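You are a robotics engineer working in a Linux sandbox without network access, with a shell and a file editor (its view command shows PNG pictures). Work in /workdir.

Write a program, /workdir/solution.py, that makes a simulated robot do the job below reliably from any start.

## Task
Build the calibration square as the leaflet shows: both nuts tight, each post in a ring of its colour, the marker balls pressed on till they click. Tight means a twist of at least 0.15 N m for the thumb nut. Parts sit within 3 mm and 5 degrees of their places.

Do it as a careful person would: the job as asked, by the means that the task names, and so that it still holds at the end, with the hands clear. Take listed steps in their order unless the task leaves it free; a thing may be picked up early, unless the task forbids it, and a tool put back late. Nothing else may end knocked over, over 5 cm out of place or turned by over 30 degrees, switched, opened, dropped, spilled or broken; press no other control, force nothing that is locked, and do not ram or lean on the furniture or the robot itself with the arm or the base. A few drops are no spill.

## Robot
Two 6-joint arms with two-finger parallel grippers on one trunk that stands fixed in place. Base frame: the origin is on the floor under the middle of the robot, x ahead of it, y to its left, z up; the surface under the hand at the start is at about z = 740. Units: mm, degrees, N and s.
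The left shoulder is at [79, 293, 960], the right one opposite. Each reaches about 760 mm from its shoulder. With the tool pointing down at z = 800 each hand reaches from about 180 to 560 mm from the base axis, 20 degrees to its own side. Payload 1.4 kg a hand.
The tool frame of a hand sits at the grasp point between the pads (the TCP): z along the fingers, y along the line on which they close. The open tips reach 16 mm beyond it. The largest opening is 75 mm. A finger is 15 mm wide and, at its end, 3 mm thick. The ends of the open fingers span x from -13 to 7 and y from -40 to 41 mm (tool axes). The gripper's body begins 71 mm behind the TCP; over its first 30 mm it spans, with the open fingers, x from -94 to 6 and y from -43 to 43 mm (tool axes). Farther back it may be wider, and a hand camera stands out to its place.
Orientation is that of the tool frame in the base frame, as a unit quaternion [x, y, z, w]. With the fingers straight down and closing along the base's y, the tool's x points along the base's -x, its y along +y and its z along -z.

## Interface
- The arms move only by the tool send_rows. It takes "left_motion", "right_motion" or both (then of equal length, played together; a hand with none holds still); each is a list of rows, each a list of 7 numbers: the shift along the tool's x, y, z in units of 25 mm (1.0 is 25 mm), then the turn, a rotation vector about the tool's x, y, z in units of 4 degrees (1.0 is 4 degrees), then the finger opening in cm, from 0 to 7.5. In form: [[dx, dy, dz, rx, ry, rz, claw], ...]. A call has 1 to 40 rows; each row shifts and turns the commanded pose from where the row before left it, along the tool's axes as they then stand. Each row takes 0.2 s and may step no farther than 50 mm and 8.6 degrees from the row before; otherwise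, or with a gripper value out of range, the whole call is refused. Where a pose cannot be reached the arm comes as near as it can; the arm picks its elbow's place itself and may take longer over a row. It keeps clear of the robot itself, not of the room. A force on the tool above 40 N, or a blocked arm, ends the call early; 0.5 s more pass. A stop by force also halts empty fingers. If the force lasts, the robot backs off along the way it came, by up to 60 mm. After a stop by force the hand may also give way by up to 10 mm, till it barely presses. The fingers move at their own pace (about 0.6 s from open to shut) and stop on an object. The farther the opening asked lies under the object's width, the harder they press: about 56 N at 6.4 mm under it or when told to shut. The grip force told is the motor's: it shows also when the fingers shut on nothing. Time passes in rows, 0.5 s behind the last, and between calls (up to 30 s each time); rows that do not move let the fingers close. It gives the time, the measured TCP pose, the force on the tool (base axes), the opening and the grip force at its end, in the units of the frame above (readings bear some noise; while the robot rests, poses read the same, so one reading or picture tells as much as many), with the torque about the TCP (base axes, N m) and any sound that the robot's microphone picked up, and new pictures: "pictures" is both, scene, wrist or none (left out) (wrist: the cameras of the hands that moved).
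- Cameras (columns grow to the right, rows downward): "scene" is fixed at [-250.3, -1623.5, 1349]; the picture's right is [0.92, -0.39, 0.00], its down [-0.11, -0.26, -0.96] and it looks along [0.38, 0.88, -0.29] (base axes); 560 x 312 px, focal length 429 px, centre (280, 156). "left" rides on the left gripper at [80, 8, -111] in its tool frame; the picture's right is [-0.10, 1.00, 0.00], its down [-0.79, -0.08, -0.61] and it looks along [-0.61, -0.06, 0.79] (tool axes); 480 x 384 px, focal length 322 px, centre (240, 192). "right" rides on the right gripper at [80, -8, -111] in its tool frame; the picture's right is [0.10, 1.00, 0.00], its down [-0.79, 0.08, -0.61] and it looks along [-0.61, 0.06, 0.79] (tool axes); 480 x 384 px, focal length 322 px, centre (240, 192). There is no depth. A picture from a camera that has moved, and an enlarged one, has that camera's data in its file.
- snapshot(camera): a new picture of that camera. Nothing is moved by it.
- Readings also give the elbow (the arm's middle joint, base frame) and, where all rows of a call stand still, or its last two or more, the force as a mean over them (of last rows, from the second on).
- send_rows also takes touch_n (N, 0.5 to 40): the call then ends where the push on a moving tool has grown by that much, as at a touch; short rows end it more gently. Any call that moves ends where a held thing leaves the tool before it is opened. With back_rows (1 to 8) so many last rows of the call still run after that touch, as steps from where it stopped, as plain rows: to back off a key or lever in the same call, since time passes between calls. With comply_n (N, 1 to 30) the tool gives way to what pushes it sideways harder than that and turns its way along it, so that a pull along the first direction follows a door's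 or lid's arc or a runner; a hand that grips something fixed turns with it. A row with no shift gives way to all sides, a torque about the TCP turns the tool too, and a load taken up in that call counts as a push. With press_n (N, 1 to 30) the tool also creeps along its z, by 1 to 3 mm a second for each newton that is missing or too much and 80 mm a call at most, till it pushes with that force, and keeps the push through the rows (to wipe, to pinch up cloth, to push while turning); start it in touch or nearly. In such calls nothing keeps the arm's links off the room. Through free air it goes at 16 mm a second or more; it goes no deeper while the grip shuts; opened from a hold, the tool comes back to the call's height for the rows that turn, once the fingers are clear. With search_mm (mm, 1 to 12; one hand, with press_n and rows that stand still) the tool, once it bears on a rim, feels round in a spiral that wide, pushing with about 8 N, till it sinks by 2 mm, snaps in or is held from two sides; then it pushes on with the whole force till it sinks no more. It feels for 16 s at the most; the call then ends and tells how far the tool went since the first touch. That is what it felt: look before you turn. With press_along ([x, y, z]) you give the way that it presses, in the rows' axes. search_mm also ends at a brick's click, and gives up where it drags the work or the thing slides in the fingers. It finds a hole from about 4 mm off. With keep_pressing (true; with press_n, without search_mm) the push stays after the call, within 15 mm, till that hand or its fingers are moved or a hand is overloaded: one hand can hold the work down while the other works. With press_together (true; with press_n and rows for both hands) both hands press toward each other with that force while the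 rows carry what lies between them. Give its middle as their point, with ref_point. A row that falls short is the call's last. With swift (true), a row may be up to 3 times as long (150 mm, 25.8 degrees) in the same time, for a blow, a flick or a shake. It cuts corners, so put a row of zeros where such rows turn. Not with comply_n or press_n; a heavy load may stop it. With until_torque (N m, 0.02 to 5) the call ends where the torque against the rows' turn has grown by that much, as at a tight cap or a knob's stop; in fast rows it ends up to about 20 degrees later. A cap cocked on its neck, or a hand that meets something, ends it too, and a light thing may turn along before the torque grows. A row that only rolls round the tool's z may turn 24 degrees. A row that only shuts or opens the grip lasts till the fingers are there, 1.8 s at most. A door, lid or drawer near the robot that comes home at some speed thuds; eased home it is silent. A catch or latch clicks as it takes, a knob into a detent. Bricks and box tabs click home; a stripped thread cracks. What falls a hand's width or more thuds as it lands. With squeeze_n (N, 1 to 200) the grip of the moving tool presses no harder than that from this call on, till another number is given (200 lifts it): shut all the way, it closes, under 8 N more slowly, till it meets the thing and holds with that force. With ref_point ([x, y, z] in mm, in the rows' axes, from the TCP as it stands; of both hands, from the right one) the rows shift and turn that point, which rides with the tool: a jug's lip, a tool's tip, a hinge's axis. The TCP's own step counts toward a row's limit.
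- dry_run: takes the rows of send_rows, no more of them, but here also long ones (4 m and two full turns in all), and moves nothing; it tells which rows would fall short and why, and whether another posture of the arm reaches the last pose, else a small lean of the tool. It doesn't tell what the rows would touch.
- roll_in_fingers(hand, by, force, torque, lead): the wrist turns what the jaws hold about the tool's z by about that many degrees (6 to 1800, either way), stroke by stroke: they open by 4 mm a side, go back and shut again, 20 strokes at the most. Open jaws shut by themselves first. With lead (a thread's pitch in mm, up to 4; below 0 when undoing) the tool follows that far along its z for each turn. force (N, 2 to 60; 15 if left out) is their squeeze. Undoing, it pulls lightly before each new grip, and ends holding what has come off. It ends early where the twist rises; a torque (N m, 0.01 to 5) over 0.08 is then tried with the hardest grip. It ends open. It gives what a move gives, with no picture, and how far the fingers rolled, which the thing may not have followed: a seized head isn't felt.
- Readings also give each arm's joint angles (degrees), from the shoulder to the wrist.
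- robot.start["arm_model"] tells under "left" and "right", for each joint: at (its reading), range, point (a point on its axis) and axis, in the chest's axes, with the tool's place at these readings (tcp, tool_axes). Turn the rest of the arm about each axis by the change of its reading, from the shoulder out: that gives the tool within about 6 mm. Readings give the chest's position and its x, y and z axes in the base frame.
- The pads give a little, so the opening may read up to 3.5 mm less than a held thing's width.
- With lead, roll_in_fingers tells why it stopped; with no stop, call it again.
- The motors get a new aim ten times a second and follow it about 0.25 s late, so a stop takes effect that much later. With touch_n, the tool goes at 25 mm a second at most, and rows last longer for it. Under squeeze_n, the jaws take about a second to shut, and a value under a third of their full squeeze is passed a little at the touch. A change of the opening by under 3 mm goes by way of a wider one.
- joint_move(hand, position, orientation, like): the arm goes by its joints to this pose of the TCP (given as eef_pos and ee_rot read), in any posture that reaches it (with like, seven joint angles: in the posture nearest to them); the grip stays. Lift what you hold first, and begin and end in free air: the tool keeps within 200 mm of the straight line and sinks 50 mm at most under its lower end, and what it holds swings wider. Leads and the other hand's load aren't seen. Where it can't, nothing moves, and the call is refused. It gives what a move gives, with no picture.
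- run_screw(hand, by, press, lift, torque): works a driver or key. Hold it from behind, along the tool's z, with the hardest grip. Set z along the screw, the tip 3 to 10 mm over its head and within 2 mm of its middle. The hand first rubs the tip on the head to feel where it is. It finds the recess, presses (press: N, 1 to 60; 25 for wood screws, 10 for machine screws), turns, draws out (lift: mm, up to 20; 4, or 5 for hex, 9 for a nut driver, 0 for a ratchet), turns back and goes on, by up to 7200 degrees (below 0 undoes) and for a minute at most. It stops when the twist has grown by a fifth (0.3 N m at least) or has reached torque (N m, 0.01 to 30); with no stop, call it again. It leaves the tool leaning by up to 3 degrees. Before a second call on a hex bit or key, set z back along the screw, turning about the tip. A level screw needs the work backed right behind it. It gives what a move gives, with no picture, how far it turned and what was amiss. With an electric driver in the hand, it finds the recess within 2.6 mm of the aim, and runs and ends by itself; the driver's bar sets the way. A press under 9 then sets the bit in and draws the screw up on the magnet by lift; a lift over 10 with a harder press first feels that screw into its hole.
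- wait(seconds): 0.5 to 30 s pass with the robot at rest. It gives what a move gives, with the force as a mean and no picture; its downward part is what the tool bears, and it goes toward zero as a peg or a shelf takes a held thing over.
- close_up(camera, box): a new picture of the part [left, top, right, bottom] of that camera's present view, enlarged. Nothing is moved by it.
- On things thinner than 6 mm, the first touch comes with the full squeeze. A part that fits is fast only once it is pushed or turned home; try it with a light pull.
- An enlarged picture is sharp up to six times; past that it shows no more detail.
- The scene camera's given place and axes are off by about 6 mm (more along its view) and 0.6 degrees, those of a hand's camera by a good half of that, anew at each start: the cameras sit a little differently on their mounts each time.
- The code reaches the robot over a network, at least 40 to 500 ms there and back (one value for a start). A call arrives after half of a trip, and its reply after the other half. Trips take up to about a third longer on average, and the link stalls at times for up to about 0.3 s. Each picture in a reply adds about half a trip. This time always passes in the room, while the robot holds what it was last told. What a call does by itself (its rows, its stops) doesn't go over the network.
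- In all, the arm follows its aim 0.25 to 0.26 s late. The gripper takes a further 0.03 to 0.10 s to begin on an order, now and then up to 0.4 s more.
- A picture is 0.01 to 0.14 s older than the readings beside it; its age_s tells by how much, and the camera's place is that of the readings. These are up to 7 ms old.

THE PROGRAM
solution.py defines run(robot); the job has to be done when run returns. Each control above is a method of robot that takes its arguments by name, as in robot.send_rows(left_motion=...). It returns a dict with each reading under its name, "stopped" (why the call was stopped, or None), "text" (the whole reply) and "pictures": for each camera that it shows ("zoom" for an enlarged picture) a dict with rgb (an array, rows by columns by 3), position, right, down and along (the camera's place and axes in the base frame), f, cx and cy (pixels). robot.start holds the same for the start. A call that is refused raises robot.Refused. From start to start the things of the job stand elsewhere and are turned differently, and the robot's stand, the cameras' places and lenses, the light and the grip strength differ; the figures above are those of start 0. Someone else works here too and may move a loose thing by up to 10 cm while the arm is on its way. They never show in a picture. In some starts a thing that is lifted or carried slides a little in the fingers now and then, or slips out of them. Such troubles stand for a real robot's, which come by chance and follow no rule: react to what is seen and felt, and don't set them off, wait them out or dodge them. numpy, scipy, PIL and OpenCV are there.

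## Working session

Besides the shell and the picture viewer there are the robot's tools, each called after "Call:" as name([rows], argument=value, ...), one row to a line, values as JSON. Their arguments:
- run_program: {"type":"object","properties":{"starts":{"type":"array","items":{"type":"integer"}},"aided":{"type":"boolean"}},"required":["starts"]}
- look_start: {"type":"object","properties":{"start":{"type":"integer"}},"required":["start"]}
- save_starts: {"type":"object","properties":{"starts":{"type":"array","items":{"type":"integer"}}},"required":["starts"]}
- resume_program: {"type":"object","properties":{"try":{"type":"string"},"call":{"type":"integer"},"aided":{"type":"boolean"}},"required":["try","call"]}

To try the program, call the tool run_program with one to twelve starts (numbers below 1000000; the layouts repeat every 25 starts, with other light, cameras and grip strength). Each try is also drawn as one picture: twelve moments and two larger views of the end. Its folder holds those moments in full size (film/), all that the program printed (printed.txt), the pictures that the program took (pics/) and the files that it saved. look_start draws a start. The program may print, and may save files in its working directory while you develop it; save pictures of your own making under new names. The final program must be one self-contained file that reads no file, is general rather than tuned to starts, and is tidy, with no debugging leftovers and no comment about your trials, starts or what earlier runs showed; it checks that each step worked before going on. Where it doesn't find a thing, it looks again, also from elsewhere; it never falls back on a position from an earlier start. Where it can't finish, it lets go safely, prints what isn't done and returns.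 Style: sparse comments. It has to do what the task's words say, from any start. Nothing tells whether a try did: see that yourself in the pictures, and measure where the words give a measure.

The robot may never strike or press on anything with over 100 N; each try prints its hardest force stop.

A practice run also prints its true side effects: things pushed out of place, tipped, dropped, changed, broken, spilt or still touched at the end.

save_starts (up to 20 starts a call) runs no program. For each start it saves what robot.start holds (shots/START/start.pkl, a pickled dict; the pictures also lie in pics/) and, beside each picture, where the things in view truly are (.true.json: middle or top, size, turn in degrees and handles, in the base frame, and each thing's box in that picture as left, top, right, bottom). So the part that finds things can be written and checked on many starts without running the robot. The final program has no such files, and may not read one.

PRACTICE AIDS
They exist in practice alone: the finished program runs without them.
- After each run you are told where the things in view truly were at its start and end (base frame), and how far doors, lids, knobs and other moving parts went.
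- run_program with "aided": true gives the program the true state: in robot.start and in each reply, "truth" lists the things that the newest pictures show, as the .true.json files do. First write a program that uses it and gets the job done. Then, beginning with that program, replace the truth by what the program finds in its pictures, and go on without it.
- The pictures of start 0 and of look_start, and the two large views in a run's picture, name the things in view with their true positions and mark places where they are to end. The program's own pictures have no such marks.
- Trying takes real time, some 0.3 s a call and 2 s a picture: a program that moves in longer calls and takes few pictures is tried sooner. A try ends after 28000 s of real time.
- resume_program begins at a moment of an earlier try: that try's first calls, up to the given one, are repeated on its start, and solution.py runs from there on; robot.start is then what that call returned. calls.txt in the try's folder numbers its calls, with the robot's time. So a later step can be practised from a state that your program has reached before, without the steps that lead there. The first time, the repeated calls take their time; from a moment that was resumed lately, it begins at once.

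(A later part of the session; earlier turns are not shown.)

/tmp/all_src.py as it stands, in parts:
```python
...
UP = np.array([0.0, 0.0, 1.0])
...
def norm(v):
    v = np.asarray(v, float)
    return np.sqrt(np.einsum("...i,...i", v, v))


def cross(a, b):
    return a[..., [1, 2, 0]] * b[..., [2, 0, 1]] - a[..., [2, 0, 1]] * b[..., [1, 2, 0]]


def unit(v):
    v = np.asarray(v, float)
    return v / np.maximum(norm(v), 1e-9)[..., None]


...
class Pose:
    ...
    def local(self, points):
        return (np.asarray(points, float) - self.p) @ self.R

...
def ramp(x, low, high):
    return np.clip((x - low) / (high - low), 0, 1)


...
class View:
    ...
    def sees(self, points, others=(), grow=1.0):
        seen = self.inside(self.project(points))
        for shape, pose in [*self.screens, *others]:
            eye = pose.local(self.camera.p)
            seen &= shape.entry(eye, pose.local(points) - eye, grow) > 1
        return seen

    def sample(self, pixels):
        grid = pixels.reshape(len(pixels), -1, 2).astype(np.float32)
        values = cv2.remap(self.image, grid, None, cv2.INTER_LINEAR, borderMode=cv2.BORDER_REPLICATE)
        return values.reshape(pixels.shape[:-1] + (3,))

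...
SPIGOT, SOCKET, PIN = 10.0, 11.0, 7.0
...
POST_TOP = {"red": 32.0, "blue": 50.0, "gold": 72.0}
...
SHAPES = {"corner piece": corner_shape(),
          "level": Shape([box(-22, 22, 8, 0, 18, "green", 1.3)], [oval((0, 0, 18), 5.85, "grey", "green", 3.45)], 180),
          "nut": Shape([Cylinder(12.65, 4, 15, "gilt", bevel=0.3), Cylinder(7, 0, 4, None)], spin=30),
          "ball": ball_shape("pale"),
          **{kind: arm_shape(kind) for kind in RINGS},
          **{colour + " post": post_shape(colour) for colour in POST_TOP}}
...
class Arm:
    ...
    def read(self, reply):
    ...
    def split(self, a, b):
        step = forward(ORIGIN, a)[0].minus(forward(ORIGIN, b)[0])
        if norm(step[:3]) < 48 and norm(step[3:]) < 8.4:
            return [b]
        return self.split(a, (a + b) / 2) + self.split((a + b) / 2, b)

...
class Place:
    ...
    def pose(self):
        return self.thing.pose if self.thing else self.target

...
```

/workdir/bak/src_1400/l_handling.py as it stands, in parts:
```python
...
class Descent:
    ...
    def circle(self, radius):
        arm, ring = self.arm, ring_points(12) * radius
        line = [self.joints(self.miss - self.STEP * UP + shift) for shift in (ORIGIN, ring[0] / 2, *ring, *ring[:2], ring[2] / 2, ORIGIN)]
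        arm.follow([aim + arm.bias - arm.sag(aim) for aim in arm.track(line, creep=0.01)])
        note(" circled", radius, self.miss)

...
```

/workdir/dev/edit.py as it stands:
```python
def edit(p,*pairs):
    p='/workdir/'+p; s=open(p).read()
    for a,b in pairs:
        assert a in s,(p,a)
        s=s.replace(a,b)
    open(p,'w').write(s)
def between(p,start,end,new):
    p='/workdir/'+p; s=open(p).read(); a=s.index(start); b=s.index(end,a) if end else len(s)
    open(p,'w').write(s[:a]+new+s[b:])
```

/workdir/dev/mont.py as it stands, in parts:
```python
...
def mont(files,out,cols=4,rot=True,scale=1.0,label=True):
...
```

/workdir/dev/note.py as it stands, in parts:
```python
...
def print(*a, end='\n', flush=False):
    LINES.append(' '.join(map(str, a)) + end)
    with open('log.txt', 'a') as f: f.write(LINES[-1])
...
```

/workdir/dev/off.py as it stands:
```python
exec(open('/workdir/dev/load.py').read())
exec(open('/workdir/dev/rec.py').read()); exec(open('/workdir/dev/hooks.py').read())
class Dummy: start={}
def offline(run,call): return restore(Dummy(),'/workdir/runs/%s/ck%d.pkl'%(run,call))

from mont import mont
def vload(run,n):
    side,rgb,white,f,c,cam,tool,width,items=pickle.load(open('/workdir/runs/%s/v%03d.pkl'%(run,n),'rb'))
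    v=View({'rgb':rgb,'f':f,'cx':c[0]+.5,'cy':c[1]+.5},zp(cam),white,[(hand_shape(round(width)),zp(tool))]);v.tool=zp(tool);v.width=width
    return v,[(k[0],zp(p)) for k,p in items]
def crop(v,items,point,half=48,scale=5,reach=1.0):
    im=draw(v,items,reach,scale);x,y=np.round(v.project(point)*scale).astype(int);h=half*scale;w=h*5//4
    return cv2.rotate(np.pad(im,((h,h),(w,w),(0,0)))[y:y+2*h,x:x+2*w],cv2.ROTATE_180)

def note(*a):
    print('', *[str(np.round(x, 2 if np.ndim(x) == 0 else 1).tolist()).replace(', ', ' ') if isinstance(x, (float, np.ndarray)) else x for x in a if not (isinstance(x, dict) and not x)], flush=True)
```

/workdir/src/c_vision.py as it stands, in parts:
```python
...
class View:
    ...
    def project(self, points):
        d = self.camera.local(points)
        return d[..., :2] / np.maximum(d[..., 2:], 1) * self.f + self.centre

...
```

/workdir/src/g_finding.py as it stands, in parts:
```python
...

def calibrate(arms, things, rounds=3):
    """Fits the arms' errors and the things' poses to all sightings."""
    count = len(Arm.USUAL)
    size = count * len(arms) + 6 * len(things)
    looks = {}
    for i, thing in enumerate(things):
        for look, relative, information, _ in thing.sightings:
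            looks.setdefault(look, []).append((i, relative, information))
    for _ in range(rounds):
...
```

View /workdir/pics/m0.png

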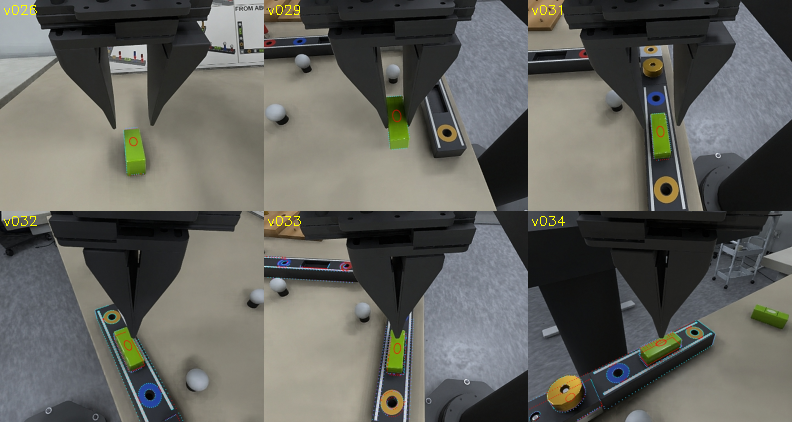

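```bash
cd /workdir; ls runs/049_start35/pics | tail -3; python - <<'E'
import glob,re
for s,ck in ((35,476),(39,484)):
    f=sorted(glob.glob('/workdir/runs/049_start%d/pics/*.png'%s)); print([x.split('/')[-1] for x in f if ck<=int(re.findall(r'/(\d+)_',x)[-1])<=ck+18])
E
grep -n "red post\|ball does" runs/049_start33/log.txt | cut -c1-150 | head -30
```

```text
608_right.png
613_right.json
613_right.png
['484_left.png', '494_left.png']
['485_left.png', '496_left.png', '498_left.png']
51: doubt red post [458.8 105.4 740.0]
56:[v20] doubt red post [458.8 105.4 740.0]
57:[v21] found red post [385.5 81.1 746.5] 39.72 90.0 2
153:[v41][ck537 1247s] MOVE red post right place [434.4 -229.6 740.0] [302.0 -56.3 749.0] 0.25 0.0
161: sits red post [-0.2 0.3 0.8 -0.1 -0.1 0.0] 0.93 26
162:[v44][ck552 1278s] MOVE red post left aside [385.5 81.1 746.5] [300.5 120.0 746.5] 0.41 6.0
168:[v47][ck565 1323s] MOVE red post right aside [300.9 119.2 746.5] [390.2 -63.1 746.5] 0.48 6.0
174:[v50][ck578 1368s] MOVE red post right place [388.9 -64.3 746.5] [261.8 -205.5 749.0] 2.43 48.0
191: sits red post [0.0 0.0 0.0 0.0 0.0 0.0] 0.0 0
194: sits red post [-0.7 -1.3 1.8 0.3 0.0 0.0] 0.96 26
296: 0.3,0.2,11.5 TROUBLE: the ball does not go in 
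338: 0.7,0.0,11.6 TROUBLE: the ball does not go in 
380: 0.9,-0.5,11.1 TROUBLE: the ball does not go in 
422: -0.1,0.8,11.3 TROUBLE: the ball does not go in 
445: TROUBLE: the red post is not where it should be 
450: sits red post [0.4 0.5 -0.2 -0.3 0.3 0.0] 0.0 0
455: sits red post [0.0 0.0 0.0 0.0 0.0 0.0] 0.0 0
460: take off red post
461: TROUBLE: cannot find a red post 
462: TROUBLE: cannot find a red post 
463: TROUBLE: cannot find a red post 
464: TROUBLE: cannot find a red post 
465: TROUBLE: cannot find a red post 
466: TROUBLE: cannot find a red post 
467: TROUBLE: cannot find a red post 
468: TROUBLE: cannot find a red post 
469: TROUBLE: cannot find a red post 
470: TROUBLE: cannot find a red post 
471: TROUBLE: cannot find a red post 
472:[ck1648 4593s] RESULT False ['red post not in place', 'ball not in place', 'ball not in place']
```

```bash
cd /workdir; sed -n '162,195p;258,275p' runs/049_start33/log.txt | cut -c1-190; R=runs/049_start33; python dev/mont.py 3 0.62 $R/v048.jpg $R/v051.jpg $R/v052.jpg $R/v053.jpg $R/v054.jpg $R/v055.jpg; cp pics/m0.png pics/m1.png; python dev/mont.py 2 1.0 runs/049_start35/pics/484_left.png runs/049_start35/pics/494_left.png runs/049_start39/pics/485_left.png runs/049_start39/pics/496_left.png; cat dev/mont.py
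```

```text
[v44][ck552 1278s] MOVE red post left aside [385.5 81.1 746.5] [300.5 120.0 746.5] 0.41 6.0
[v45] seen [0.0 0.2 -0.0 -0.0 0.0 -0.7] 0.94 63
 closed 11.8 [-0.2 0.2 0.9]
[ck558 1310s] grip [-0.1 -0.2 0.0 0.0 0.1 -0.0] 1.0 23
[v46]   hover 0 [-0.7 -0.7 -0.4]
 left at [-0.6 -0.2 -0.4 0.0 0.1 -0.2] 0.96 64
[v47][ck565 1323s] MOVE red post right aside [300.9 119.2 746.5] [390.2 -63.1 746.5] 0.48 6.0
[v48] seen [0.1 1.6 -0.0 -0.0 -0.0 0.6] 1.0 68
 closed 11.7 [-0.6 -0.0 1.0]
[ck571 1353s] grip [-0.3 -0.4 -0.1 -0.0 0.0 -0.0] 1.0 23
[v49]   hover 0 [0.7 -0.3 -0.2]
 left at [-0.5 -0.2 -0.2 -0.0 -0.0 0.2] 0.97 65
[v50][ck578 1368s] MOVE red post right place [388.9 -64.3 746.5] [261.8 -205.5 749.0] 2.43 48.0
[v51] seen [1.8 -3.7 -0.3 -0.0 -0.0 0.1] 0.66 50
 closed 11.4 [1.3 1.2 -0.2]
[ck583 1385s] grip [0.3 -0.4 0.2 -0.0 -0.2 -0.0] 0.43 10
[v52] REGRIP [0.4 -0.0 5.2 -0.0 12.9 -0.0] 0.66
 grip [0.1 -0.1 0.1 -0.0 -0.1 -0.0] 0.5 10
 flat long arm [-0.3 -0.8 -0.4 0.0 -0.0 0.1] 0.89 264
[v53]   hover 1 [0.1 -0.2 0.0]
 0.9,0.1,8.4 0.1,0.2,5.9  pushed 8 [1.8 -0.8 4.1] [0.7 0.1 7.1]
 -4.7,2.5,0.9 -4.7,2.6,0.9   sunk [0.6 1.3 -0.5] [-0.1 -0.2 5.3]
 grip [0.1 -0.1 0.1 -0.0 -0.1 -0.0] 0.5 10
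[v54] REGRIP [-0.8 -0.0 0.8 -0.0 -1.4 -0.0] 0.83
 grip [0.1 -0.0 0.1 -0.0 -0.0 -0.0] 0.5 9
 flat long arm [0.1 -0.0 -0.5 0.0 -0.0 0.0] 0.92 267
[v55]   hover 1 [-0.4 -0.1 -0.2]
 -0.9,0.1,8.0 -1.2,0.9,4.6 -3.1,1.8,-0.1 -3.2,1.9,-0.1   sunk [0.6 0.8 -0.0] [-0.2 -0.8 5.5]
 flat long arm [0.2 -0.3 -0.4 0.0 -0.0 -0.1] 0.9 279
 sits red post [0.0 0.0 0.0 0.0 0.0 0.0] 0.0 0
[v56] flat long arm [0.2 0.0 -0.2 0.0 -0.0 0.0] 0.79 264
 flat long arm [0.0 1.4 -0.3 0.0 -0.0 -0.1] 0.78 200
 sits red post [-0.7 -1.3 1.8 0.3 0.0 0.0] 0.96 26
[ck614 1448s] MOVE blue post right aside [525.1 -94.7 746.5] [385.8 -55.3 746.5] 0.52 6.0
[v75] seen [0.3 -0.1 -0.0 0.0 -0.0 0.0] 0.93 79
 closed 19.1 [-0.8 1.4 0.4]
[ck724 1698s] grip [-0.1 -0.3 0.1 0.0 -0.2 -0.0] 0.89 56
 flat long arm [0.4 -0.2 -0.4 0.0 -0.0 0.0] 0.87 260
 post [0.6 -1.5 0.0 0.1 0.0 0.0] 0.93 14
[v76]   hover 3 [0.3 0.5 2.0]
 0.4,0.3,12.1 grip [-0.1 -0.0 0.1 -0.0 0.0 0.0] 0.89 56
 flat long arm [0.2 -0.0 -0.2 0.0 -0.0 -0.0] 0.88 266
 post [0.6 -1.4 0.0 0.1 0.0 0.0] 0.88 15
[v77]   hover 2 [-0.3 -0.2 1.5]
 -0.5,-0.2,11.7 grip [-0.1 0.0 0.1 -0.0 -0.0 0.0] 0.89 56
 flat long arm [-0.2 0.1 -0.2 0.0 -0.0 0.0] 0.87 264
 post [0.4 -1.4 -0.0 0.1 0.0 0.0] 0.82 14
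[v78]   hover 0 [-0.0 -0.1 1.6]
 -0.0,-0.1,11.7 grip [-0.1 0.0 0.1 -0.0 -0.2 0.0] 0.9 57
 flat long arm [-0.0 0.2 -0.3 0.0 -0.0 -0.0] 0.87 262
 post [0.4 -1.4 -0.0 0.0 0.0 0.0] 1.0 15
[v79]   hover 2 [0.1 0.3 1.4]
import sys,cv2,numpy as np,os
def mont(files,out,cols=4,rot=True,scale=1.0,label=True):
    ims=[]
    for f in files:
        im=cv2.imread(f) if isinstance(f,str) else f
        if rot and im.shape[:2]==(384,480): im=cv2.rotate(im,cv2.ROTATE_180)
        im=cv2.resize(im,(int(480*scale),int(384*scale)),interpolation=cv2.INTER_AREA if scale<1 else cv2.INTER_CUBIC)
        if label and isinstance(f,str): cv2.putText(im,os.path.basename(f)[:-4],(3,14),0,0.45,(0,255,255),1)
        ims.append(im)
    while len(ims)%cols: ims.append(np.zeros_like(ims[0]))
    cv2.imwrite(out,np.vstack([np.hstack(ims[i:i+cols]) for i in range(0,len(ims),cols)]))
if __name__=='__main__':
    mont(sys.argv[3:],'/workdir/pics/m0.png',int(sys.argv[1]),scale=float(sys.argv[2]))
```

View /workdir/pics/m1.png

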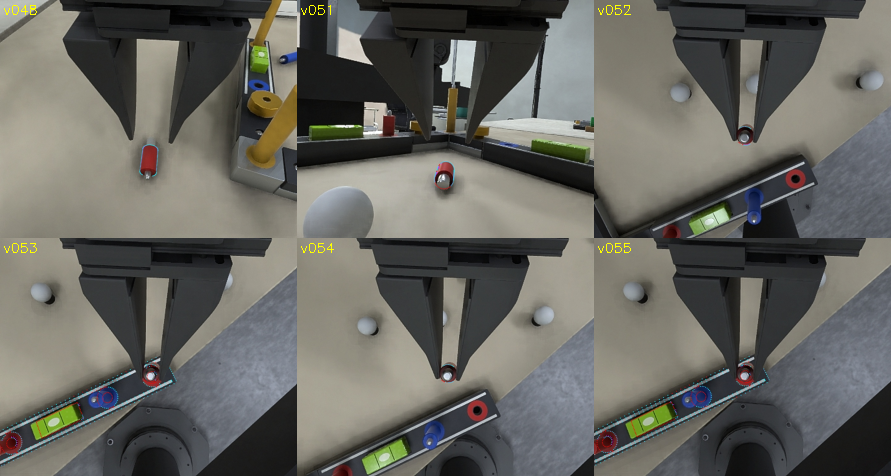

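View /workdir/pics/m0.png

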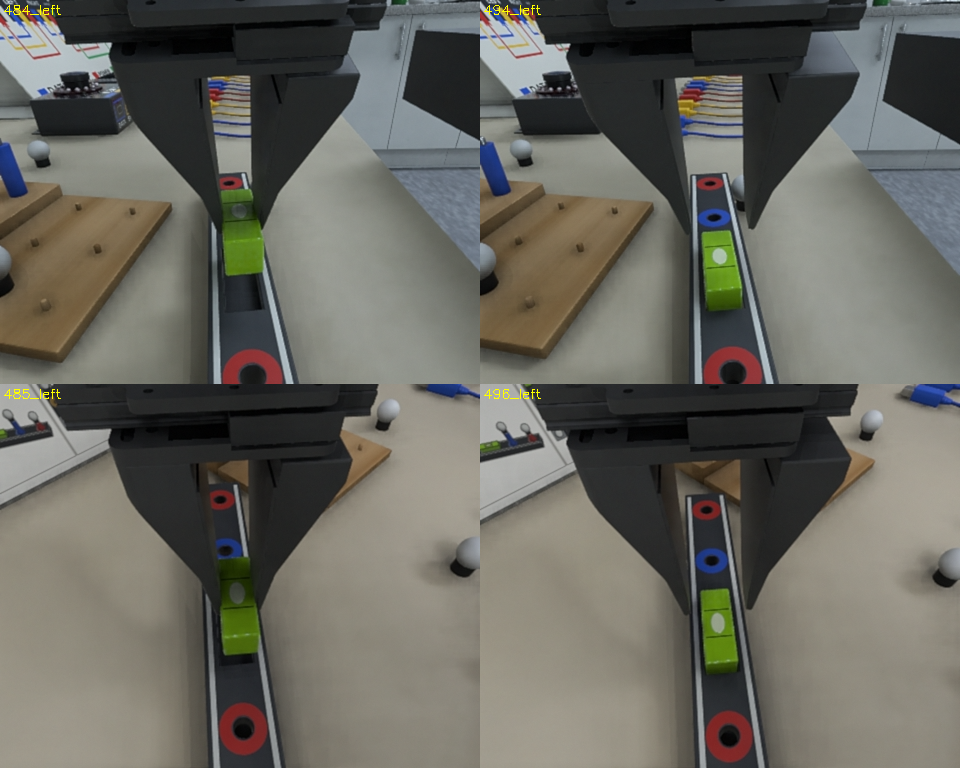

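```bash
cd /workdir/dev; cat > t5.py <<'E'
exec(open('off.py').read())
import glob,re
out=[];names=[]
for d in sorted(glob.glob('/workdir/runs/049_*'))+['/workdir/runs/036_start13']:
    run=d.split('/')[-1];last=None
    for f in sorted(glob.glob(d+'/v*.pkl')):
        n=int(f[-7:-4])
        try: v,items=vload(run,n)
        except Exception as e: continue
        if len(items)==1 and 'post' in items[0][0] and items[0][1].lean>40:
            k,p=items[0]
            if last is not None and norm(last-p.p)<8: continue
            last=p.p
            im=crop(v,[],p(SHAPES[k].middle),half=70,scale=2); 
            a=np.array(im.shape[1::-1])/2-2*(v.project(p.p)-v.project(p(SHAPES[k].middle)))*1.25
            cv2.circle(im,tuple(a.astype(int)),3,(255,0,255),-1)
            cv2.putText(im,'%s %d'%(run[9:],n),(3,14),0,0.5,(0,255,255),1);out.append(im)
print(len(out));mont(out[:30],'/workdir/pics/m0.png',6,rot=False,scale=0.55)
E
python t5.py; sed -n 1,94p ../src/c_vision.py
```

```text
64


# ---------------------------------------------------------------- pictures

COLOURS = ["any", "red", "blue", "gold", "gilt", "green", "pale", "grey", "dark", "steel", "hole",
           "shaded red", "shaded blue", "shaded gold"]


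def ramp(x, low, high):
    return np.clip((x - low) / (high - low), 0, 1)


def tint(rgb):
    return np.log((rgb[..., 2] + 0.03) / (rgb[..., 0] + 0.03))


def likeness(rgb, colour):
    """How well colours, given relative to the table's, match a class (0 to 1)."""
    r, g, b = (rgb[..., i] + 0.03 for i in range(3))
    warm, cool = np.log(r / g), np.log(b / g)
    if colour == "red":
        return ramp(warm + 0.8 * np.clip(cool, 0, 0.2), 0.35, 0.65) * ramp(cool, -0.55, -0.35)
    if colour == "blue":
        return ramp(cool, 0.3, 0.55) * ramp(cool - warm, 0.36, 0.6)
    if colour in ("gold", "gilt"):
        yellow = (ramp(-cool - warm, 0.14, 0.28) if colour == "gold"
                  else ramp(warm - cool, 0.1, 0.24) * ramp(-cool, 0.03, 0.1))
        return yellow * ramp(warm, -0.02, 0.05) * ramp(-warm, -0.7, -0.55)
    if colour == "green":
        return ramp(-cool, 0.25, 0.5) * ramp(-warm, 0.05, 0.18)
    grey = ramp(-np.abs(warm), -0.3, -0.18) * ramp(-np.abs(cool - 0.08), -0.4, -0.25)
    if colour == "pale":
        return grey * ramp(g, 0.45, 0.62)
    if colour == "grey":
        return grey * ramp(g, 0.16, 0.24)
    if colour == "dark":
        return ramp(-rgb.max(-1), -0.62, -0.48) * ramp(-np.abs(warm), -0.55, -0.35) * ramp(-cool, -0.55, -0.4)
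    if colour == "hole":
        return ramp(-rgb.max(-1), -0.5, -0.3)
    if colour == "steel":
        return grey * ramp(cool - warm, 0.05, 0.14) * ramp(g, 0.15, 0.25)
    return np.ones_like(g)


def table_colour(rgb):
    pixels = rgb.reshape(-1, 3)[::7].astype(float) + 1
    warm, cool = np.log(pixels[:, 0] / pixels[:, 1]), np.log(pixels[:, 2] / pixels[:, 1])
    pixels = pixels[(np.abs(warm) < 0.25) & (cool < 0.05) & (cool > -0.35) & (pixels[:, 1] > 70)]
    return np.median(pixels, 0)


class View:
    """A picture, its camera's pose, and the bodies (shape, pose) that may hide things in it."""

    def __init__(self, picture, camera, white, screens=()):
        self.image = picture["rgb"].astype(np.float32) / np.float32(white)
        self.f, self.centre = picture["f"], np.array([picture["cx"], picture["cy"]]) - 0.5
        self.size = np.array(self.image.shape[1::-1])
        self.camera, self.screens = camera, list(screens)

    def project(self, points):
        d = self.camera.local(points)
        return d[..., :2] / np.maximum(d[..., 2:], 1) * self.f + self.centre

    def rays(self, pixels):
        d = (np.asarray(pixels, float) - self.centre) / self.f
        return np.concatenate([d, np.ones(d.shape[:-1] + (1,))], -1) @ self.camera.R.T

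    def on_plane(self, pixels, z):
        rays = self.rays(pixels)
        return self.camera.p + rays * ((z - self.camera.p[2]) / np.minimum(rays[..., 2], -1e-3))[..., None]

    def inside(self, pixels, margin=2):
        return ((pixels > margin) & (pixels < self.size - 1 - margin)).all(-1)

    def sees(self, points, others=(), grow=1.0):
        seen = self.inside(self.project(points))
        for shape, pose in [*self.screens, *others]:
            eye = pose.local(self.camera.p)
            seen &= shape.entry(eye, pose.local(points) - eye, grow) > 1
        return seen

    def sample(self, pixels):
        grid = pixels.reshape(len(pixels), -1, 2).astype(np.float32)
        values = cv2.remap(self.image, grid, None, cv2.INTER_LINEAR, borderMode=cv2.BORDER_REPLICATE)
        return values.reshape(pixels.shape[:-1] + (3,))

    def find_edges(self, shape, pose, reach, others=()):
        """Seeks the shape's edges within reach (mm). Gives their points, pixels, normals and strengths."""
        points, tangents, out, inner, outer, keep = shape.edges(pose.local(self.camera.p))
        index = np.flatnonzero(keep)
        index = index[self.sees(pose(points[index]), others)]
        world = pose(points[index])
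        pixels = self.project(world)
```

View /workdir/pics/m0.png

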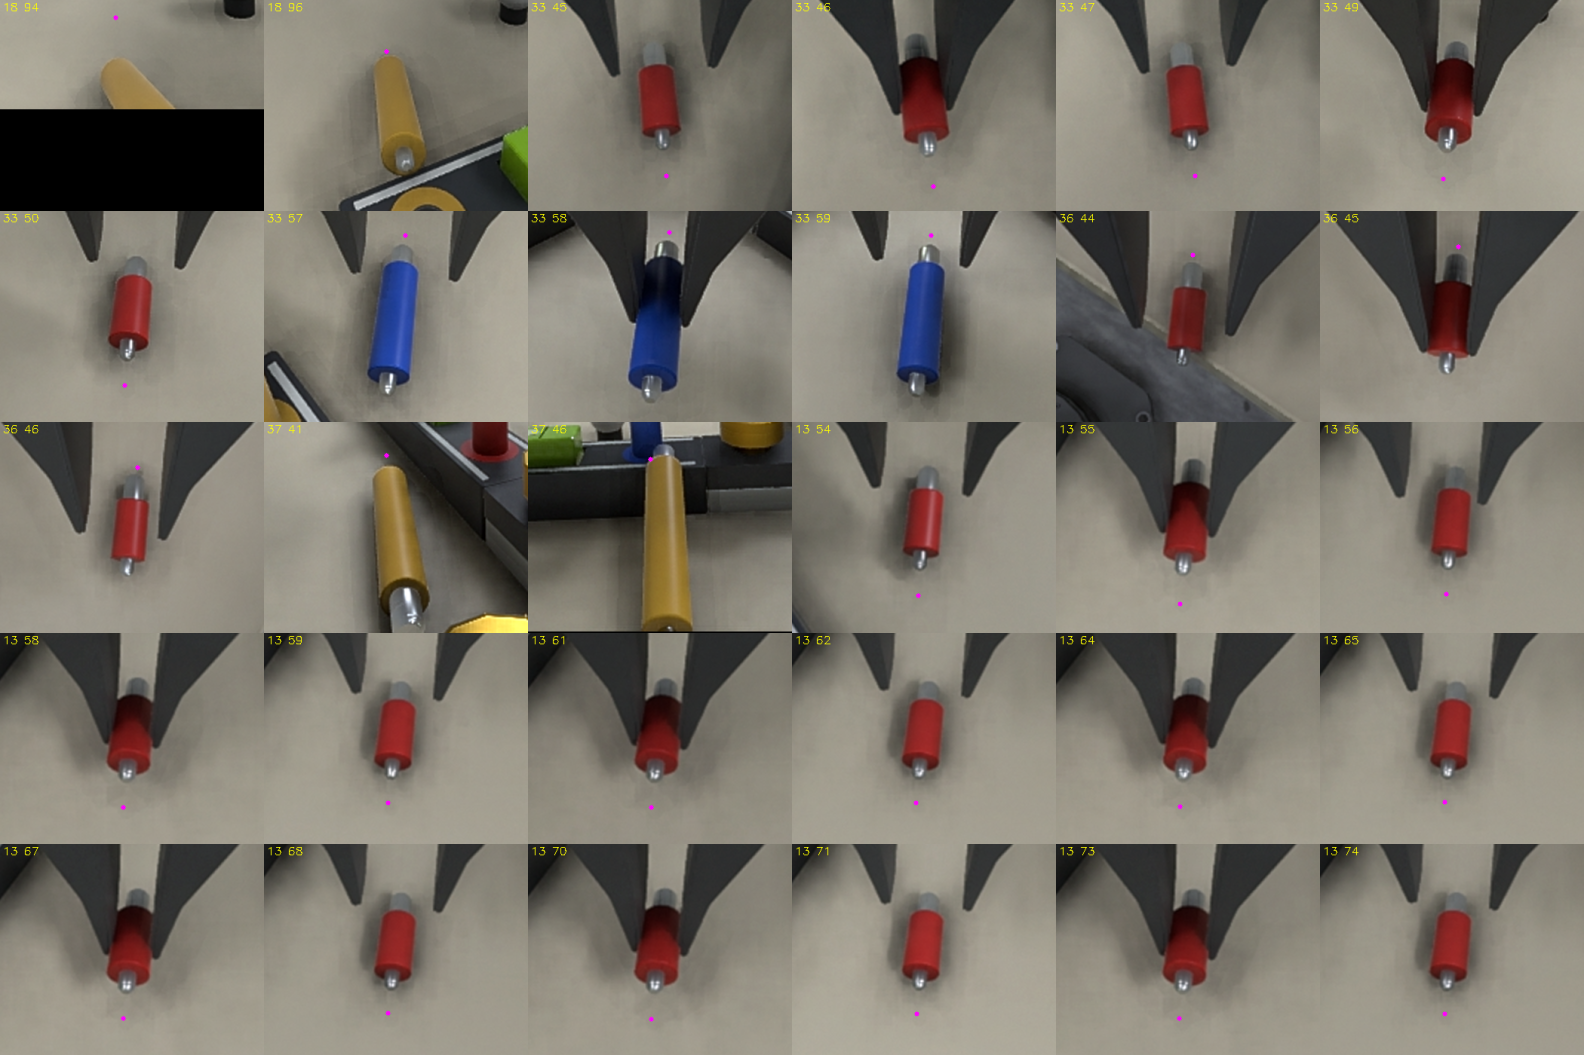

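```bash
cd /workdir/dev; python - <<'E'
from edit import *
edit('src/g_finding.py',
('''def calibrate(arms, things, rounds=3):''','''def stub_width(look, pose, top):
    """The width of the bare metal on the end of a post that faces the camera, and whether that should be its top."""
    eye = pose.local(look.camera.p)
    upper = eye[2] > (SPIGOT + top) / 2
    line = np.linspace(-5.5, 5.5, 45)[:, None] * unit(cross(UP, eye)) + (top + 0.5 if upper else SPIGOT - 0.5) * UP
    rgb = look.sample(look.project(pose(line))[None])[0] + 0.03
    colour = np.ptp(rgb, axis=1) / rgb.max(1)
    return 0.25 * (1 - ramp(colour / min(colour[:9].max(), colour[-9:].max()), 0.4, 0.9)).sum(), upper


def calibrate(arms, things, rounds=3):'''))
E
cat > t6.py <<'E'
exec(open('off.py').read())
import glob,re
for d in sorted(glob.glob('/workdir/runs/049_*'))+['/workdir/runs/036_start13']:
    run=d.split('/')[-1];o=[];u=[]
    for f in sorted(glob.glob(d+'/v*.pkl')):
        n=int(f[-7:-4])
        try: v,items=vload(run,n)
        except Exception as e: continue
        if len(items)==1 and 'post' in items[0][0] and v.width>18:
            k,p=items[0];w,up=stub_width(v,p,POST_TOP[k.split()[0]])
            (o if p.lean>40 else u).append('%d%s%s%.1f'%(n,k[0],'^' if up else '_',w))
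    print(run,' '.join(o[:14]),'\n     standing',' '.join(u[:16]))
E
python t6.py; cd ..; python - <<'E'
import sys;sys.path.insert(0,'dev')
from mont import mont
import glob
for s in (35,39):
    c=open('runs/049_start%d/calls.txt'%s).read().splitlines();print(len(c),c[500][:100])
f=[sorted(glob.glob('runs/049_start%d/pics/*t.png'%s))[-k] for s in (35,39) for k in (1,2,3)]
print(f)
E
grep -c . runs/049_start35/log.txt; tail -32 runs/049_start35/log.txt | head -22 | cut -c1-150
```

```text
049_start18 94g^0.2 95g^1.1 96g^5.7 
     standing 71b^4.0 72g^3.6 73g^4.9 75g^0.1 76b^4.5 86b^1.1 87r^5.8 90r^5.4 91b^5.6 93b^3.7 99g^5.8 100b^5.1 102b^4.5 103r^5.3 106r^5.4
049_start32  
     standing 30g^5.0 32g^4.7 33b^5.3 34b^5.0 36b^4.7 37b^5.0 39b^4.1 40r^5.2 41r^5.0 43r^5.0 44r^5.2 46r^5.2 47g^4.8 49g^4.9 50g^5.6 52g^5.1
049_start33 45r_5.6 47r_5.3 48r_5.4 50r_5.4 51r^8.8 57b^5.3 59b^5.1 60b^5.4 
     standing 18r^4.3 21r^2.8 31g^4.8 33g^2.5 34b^4.7 35g^5.0 37g^2.8 38b^4.9 39b^5.1 41b^3.6 42r^5.2 44r^4.9 56r^0.5 63b^4.7
049_start35  
     standing 24b^4.9 25g^4.8 26g^5.0 28g^3.7 29b^5.0 31b^4.2 32r^5.5 34r^4.6
049_start36 44r^2.3 46r^5.5 47r^6.9 48r^5.8 
     standing 31b^5.1 33b^5.0 34g^5.2 36g^4.7 37g^4.2 39g^1.7 40b^5.1 42b^5.1 43r^5.2 55r^3.3 56r^4.9 58r^5.1 59r^5.2 61r^5.2
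049_start37 41g^8.6 46g^1.0 47g^1.2 48g^0.7 
     standing 23r^5.9 26r^5.1 27b^5.9 28g^5.7 29g^4.8 31g^1.5 32b^4.9 34b^4.3 35b^4.9 37b^4.9 38r^5.3 40r^4.8 43g^2.0 44g^2.0 45g^3.1 59g^5.4
049_start39  
     standing 28b^4.8 30b^3.1 31g^4.8 32r^5.2 34r^5.1 35b^4.3 37b^2.6 38r^5.4 40r^4.9
049_start40  
     standing 31r^4.9 32r^4.9 34r^4.5 35b^5.1 37b^4.1 38g^5.6 39g^5.4 41g^4.8 42g^4.8 44g^2.5 45b^4.9 47b^4.6 48r^5.5 50r^5.3
049_start43  
     standing 
049_start67  
     standing 53g^4.4 54g^4.8 56g^2.2 57b^5.4 59b^2.9 60r^5.3 61r^5.3 63r^4.9 64b^5.0 66b^4.6 67b^5.0 69b^4.3 70g^4.5 72g^3.6 73g^4.7 75g^3.0
036_start13 54r_5.7 56r_5.5 57r_5.6 59r_5.5 60r_5.4 62r_5.3 63r_5.3 65r_5.4 66r_5.3 68r_5.3 69r_5.5 71r_5.2 72r_5.4 74r_5.3 
     standing 31g^5.1 33g^4.4 34b^5.0 36b^5.0 37g^5.0 39g^4.7 40b^5.0 43b^3.2 44r^5.2 46r^5.0 47r^5.4 50r^3.7 51b^4.5 53b^5.0
584 501 1269.7 s send_rows
583 501 1248.9 s send_rows
['runs/049_start35/pics/613_right.png', 'runs/049_start35/pics/608_right.png', 'runs/049_start35/pics/603_right.png', 'runs/049_start39/pics/612_right.png', 'runs/049_start39/pics/600_right.png', 'runs/049_start39/pics/595_right.png']
182
[v30]   hover 1 [-0.3 -0.1 0.9]
 0.3,0.1,8.9 0.3,0.2,2.6 0.5,0.2,-0.1   sunk [-0.1 -0.0 -0.2] [0.6 -0.1 5.1]
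 flat long arm [0.4 -0.8 0.9 0.0 -0.0 -0.2] 0.84 349
 sits blue post [0.1 0.3 0.3 -0.1 0.3 0.0] 1.0 55
[v31][ck526 1323s] MOVE red post right place [224.7 -100.5 740.0] [310.4 -156.7 749.0] 0.28 0.0
[v32] seen [-0.3 1.2 0.0 -0.0 0.0 0.0] 0.99 72
 closed 11.5 [2.5 0.6 1.0]
[ck531 1336s] grip [0.1 0.1 0.1 0.0 -0.0 0.0] 0.88 14
 flat long arm [-0.4 0.8 0.4 -0.0 -0.0 0.1] 0.76 213
[v33]   hover 4 [-0.1 -0.1 -0.2]
 0.6,0.4,7.8 0.4,0.6,1.8 0.6,0.7,-1.0   sunk [0.0 0.0 -0.0] [1.0 -0.4 4.9]
 flat long arm [0.1 -0.2 0.9 0.0 -0.0 -0.1] 0.85 231
 sits red post [-0.1 0.2 0.4 -0.1 -0.0 0.0] 0.93 25
[v34][ck544 1363s] MOVE ball right aside [305.4 -306.6 740.0] [300.0 -400.0 740.0] 5.15 24.0
[v35] seen [-2.6 -0.6 0.1 0.0 0.0 0.0] 0.94 78
 closed 19.0 [-0.5 5.5 -1.3]
[ck549 1378s] grip [-0.8 -0.0 -0.6 0.1 -0.0 -0.0] 0.96 55
[v36]   hover 0 [-0.4 0.2 -0.0]
 left at [0.3 -0.6 0.3 -0.2 0.1 0.0] 0.94 79
[v37][ck556 1393s] TROUBLE: cannot get hold of the gold post 
[ck559 1401s] TROUBLE: cannot get hold of the gold post 
[ck562 1408s] TROUBLE: cannot get hold of the gold post 
```

```bash
cd /workdir/dev; python - <<'E'
from edit import *
between('src/g_finding.py','def stub_width','def calibrate','''def upside_down(look, kind, pose):
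    """Whether a post is the other way round, by the width of the bare metal on the end that faces the camera."""
    top, eye = POST_TOP[kind.split()[0]], pose.local(look.camera.p)
    upper = eye[2] > (SPIGOT + top) / 2
    out = np.arange(-2, 3, 0.5)[:, None, None]
    lines = np.linspace(-5.5, 5.5, 45)[:, None] * unit(cross(UP, eye)) + (top + out if upper else SPIGOT - out) * UP
    rgb = look.sample(look.project(pose(lines))) + 0.03
    colour = np.ptp(rgb, axis=2) / rgb.max(2)
    rim = np.minimum(colour[:, :6].max(1), colour[:, -6:].max(1))
    widths = 0.25 * (1 - ramp(colour / (rim[:, None] + 0.01), 0.35, 0.8)).sum(1)
    width = widths[rim > max(0.7 * colour.max(), 0.3)].max(initial=0) * look.sees(pose(lines[4])).all()
    note("stub", width, upper); return width, upper  # dev
    return width > 7 if upper else 3.5 < width < 6.4


''')
E
sed -i 's/stub_width(v,p,POST_TOP\[k.split()\[0\]\])/upside_down(v,k,p)/; s/^import glob,re/import glob,re\nnote=lambda *a:0/' t6.py; python t6.py; python - <<'E'
exec(open('off.py').read())
import glob
fs=[]
for s,t in ((35,(338,-92,758)),(39,(332,72,758))):
    c=[]
    for f in sorted(glob.glob('/workdir/runs/049_start%d/pics/*t.json'%s))[-24:]:
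        j=json.load(open(f)); 
        d=np.array(t)-j['position'];z=d@j['along'];u=np.array([d@j['right'],d@j['down']])/z*j['f']+[j['cx'],j['cy']]
        if z>0 and 40<u[0]<440 and 130<u[1]<344 or z>0 and 40<u[0]<440 and 40<u[1]<200: c.append((z,f,u))
    for z,f,u in sorted(c,key=lambda x:x[0])[:3]:
        im=np.pad(cv2.imread(f[:-4]+'png'),((100,100),(100,100),(0,0)));x,y=u.astype(int)+100
        fs.append(cv2.rotate(im[y-80:y+80,x-100:x+100],cv2.ROTATE_180))
mont(fs,'/workdir/pics/m0.png',3,rot=False,scale=0.8)
E
```

```text
049_start18 94g^0.0 95g^0.0 96g^5.7 
     standing 71b^5.0 72g^5.1 73g^5.6 75g^3.5 76b^4.8 86b^3.1 87r^5.6 90r^5.4 91b^5.5 93b^4.0 99g^5.6 100b^5.2 102b^4.6 103r^5.4 106r^5.5
049_start32  
     standing 30g^5.1 32g^4.8 33b^5.2 34b^4.8 36b^4.9 37b^4.9 39b^4.7 40r^5.2 41r^5.0 43r^5.1 44r^5.3 46r^5.1 47g^4.8 49g^5.0 50g^5.5 52g^5.2
049_start33 45r_4.9 47r_5.0 48r_5.9 50r_5.9 51r^8.7 57b^5.4 59b^4.7 60b^5.5 
     standing 18r^0.0 21r^0.0 31g^5.6 33g^4.5 34b^5.7 35g^5.7 37g^4.7 38b^5.8 39b^5.0 41b^4.1 42r^5.2 44r^5.0 56r^0.0 63b^4.5
049_start35  
     standing 24b^4.7 25g^5.0 26g^5.3 28g^4.8 29b^4.9 31b^4.5 32r^5.3 34r^4.7
049_start36 44r^1.9 46r^1.8 47r^0.0 48r^6.2 
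     standing 31b^5.0 33b^4.9 34g^5.1 36g^4.7 37g^5.4 39g^4.8 40b^5.1 42b^5.0 43r^5.2 55r^2.9 56r^5.0 58r^5.3 59r^5.2 61r^5.2
049_start37 41g^8.6 46g^0.7 47g^0.8 48g^0.3 
     standing 23r^5.7 26r^5.0 27b^5.6 28g^5.5 29g^5.5 31g^4.6 32b^4.9 34b^4.6 35b^4.8 37b^4.8 38r^5.2 40r^4.7 43g^0.0 44g^0.0 45g^0.0 59g^5.5
049_start39  
     standing 28b^5.3 30b^4.3 31g^5.2 32r^5.1 34r^5.0 35b^5.2 37b^4.5 38r^5.3 40r^4.9
049_start40  
     standing 31r^5.8 32r^6.0 34r^4.9 35b^5.0 37b^4.1 38g^5.4 39g^5.5 41g^4.9 42g^5.6 44g^4.9 45b^4.9 47b^4.7 48r^5.4 50r^5.2
049_start43  
     standing 
049_start67  
     standing 53g^5.2 54g^6.0 56g^4.8 57b^5.1 59b^3.6 60r^5.3 61r^5.2 63r^5.1 64b^5.0 66b^4.6 67b^5.0 69b^4.4 70g^4.9 72g^4.8 73g^4.9 75g^4.6
036_start13 54r_4.9 56r_5.1 57r_6.3 59r_5.9 60r_6.2 62r_5.8 63r_5.5 65r_6.1 66r_5.8 68r_5.9 69r_6.3 71r_5.7 72r_6.0 74r_6.0 
     standing 31g^5.1 33g^4.5 34b^4.9 36b^5.1 37g^5.1 39g^5.2 40b^5.0 43b^3.5 44r^5.1 46r^5.2 47r^5.3 50r^0.0 51b^4.6 53b^4.9
```

View /workdir/pics/m0.png

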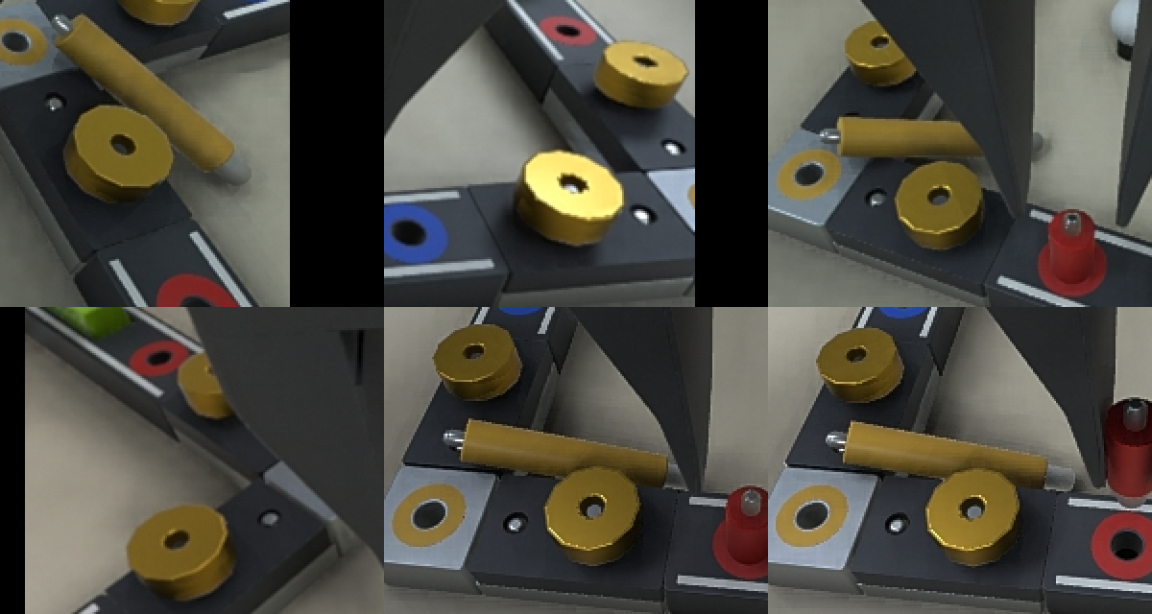

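```bash
cd /workdir/runs; grep -v "flat \|^ *post \|sits\|again" 049_start67/log.txt | sed -n '28,75p' | cut -c1-130
```

```text
[ck119 416s] MOVE short arm left aside [696.7 462.5 740.0] [540.0 436.0 740.0] 2.55 36.0
[v11] seen [-0.8 0.7 0.1 -0.0 -0.0 0.1] 0.76 337
 closed 32.0 [-0.6 -1.2 -0.8]
[ck124 435s] grip [0.4 -0.1 -0.9 -0.1 0.2 0.3] 0.71 225
[v12]   hover 0 [-0.7 0.7 0.2]
 0.4,0.6,1.9   sunk [-0.2 0.1 0.0] [-5.0 1.7 1.3]
 left at [0.6 -0.6 2.0 0.3 -0.5 0.1] 0.81 366
[v13][ck131 450s] MOVE short arm left place [540.9 435.6 740.0] [372.0 159.3 740.0] 0.11 0.0
[v14] seen [0.1 1.2 0.0 -0.0 -0.0 0.3] 0.71 368
 closed 32.1 [-0.1 -0.5 -0.2]
[ck136 462s] LETFALL short arm [530.8 315.1 812.0]
 TROUBLE: the held thing left the tool 
 found short arm [533.1 436.1 740.0] -87.06 0.0 3
[ck146 481s] MOVE short arm left place [533.1 436.1 740.0] [372.0 159.3 740.0] 0.49 0.0
[v15] seen [-0.5 0.3 0.0 -0.0 -0.0 0.0] 0.74 349
 closed 31.8 [-0.5 -0.7 0.7]
[ck151 498s] grip [0.1 -0.3 -0.0 -0.0 -0.1 0.1] 0.87 368
[v16]   hover 1 [0.0 0.4 0.0]
 0.1,0.4,20.3 0.1,0.9,13.5 0.2,0.6,9.9 0.4,0.4,9.7 wiggled [0.6 1.5 10.2]
 wiggled [0.3 -1.1 9.5]
 wiggled [1.5 0.2 6.9]
 1.3,0.0,0.7 1.3,-0.2,-0.0   sunk [-0.2 -0.1 0.3] [3.9 -1.4 1.5]
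 left at [0.4 -0.0 0.3 0.1 -0.5 0.3] 0.9 426
[v17][ck168 531s] MOVE long arm left aside [715.5 157.8 740.0] None 1.8 44.0
[v18] seen [-1.5 0.7 0.2 0.1 -0.0 0.1] 0.95 192
 dragged [663.2 137.9 770.1] [3.7 -0.5 -0.3]
 found long arm [651.8 158.1 740.0] -77.09 0.0 3
[ck182 601s] MOVE nut left aside [599.0 92.8 740.0] [500.0 280.0 740.0] 0.61 24.0
[v19][v20] TROUBLE: the nut is not where it should be 
 found nut [642.7 150.4 740.0] -4.42 0.0 2
[ck193 651s] MOVE nut left aside [642.7 150.4 740.0] [500.0 280.0 740.0] 1.62 30.0
[v21] seen [-0.9 0.7 -0.0 -0.0 -0.0 0.0] 0.89 47
 closed 24.7 [-0.4 0.0 0.1]
[ck198 683s] grip [0.6 -0.2 0.4 0.0 0.3 -0.0] 0.72 23
[v22]   hover 0 [-0.8 -0.3 0.9]
 0.0,-0.6,-0.6 2.9,-0.6,-0.7   sunk [-0.4 -0.8 0.1] [-2.5 -0.1 5.5]
 left at [0.4 0.0 -0.5 0.1 0.4 0.0] 0.95 55
[v23][ck206 699s] MOVE long arm left aside [651.8 158.1 740.0] None 1.41 30.0
[v24] seen [0.3 0.9 0.1 0.1 0.0 -0.7] 0.99 144
 dragged [616.8 123.3 771.8] [5.5 -0.6 1.0]
 found long arm [595.3 139.3 740.0] -62.13 0.0 3
[ck216 760s] MOVE long arm left aside [595.3 139.3 740.0] [488.2 424.3 740.0] 3.2 30.0
[v25][v26] TROUBLE: the long arm is not where it should be 
 found long arm [595.2 139.5 740.0] -62.12 0.0 3
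[ck230 806s] MOVE long arm left aside [595.2 139.5 740.0] [488.2 424.3 740.0] 3.71 36.0
[v27][v28] TROUBLE: the long arm is not where it should be 
 found long arm [595.3 139.6 740.0] -62.14 0.0 3
[ck244 853s] MOVE long arm left aside [595.3 139.6 740.0] [488.2 424.3 740.0] 3.9 30.0
```

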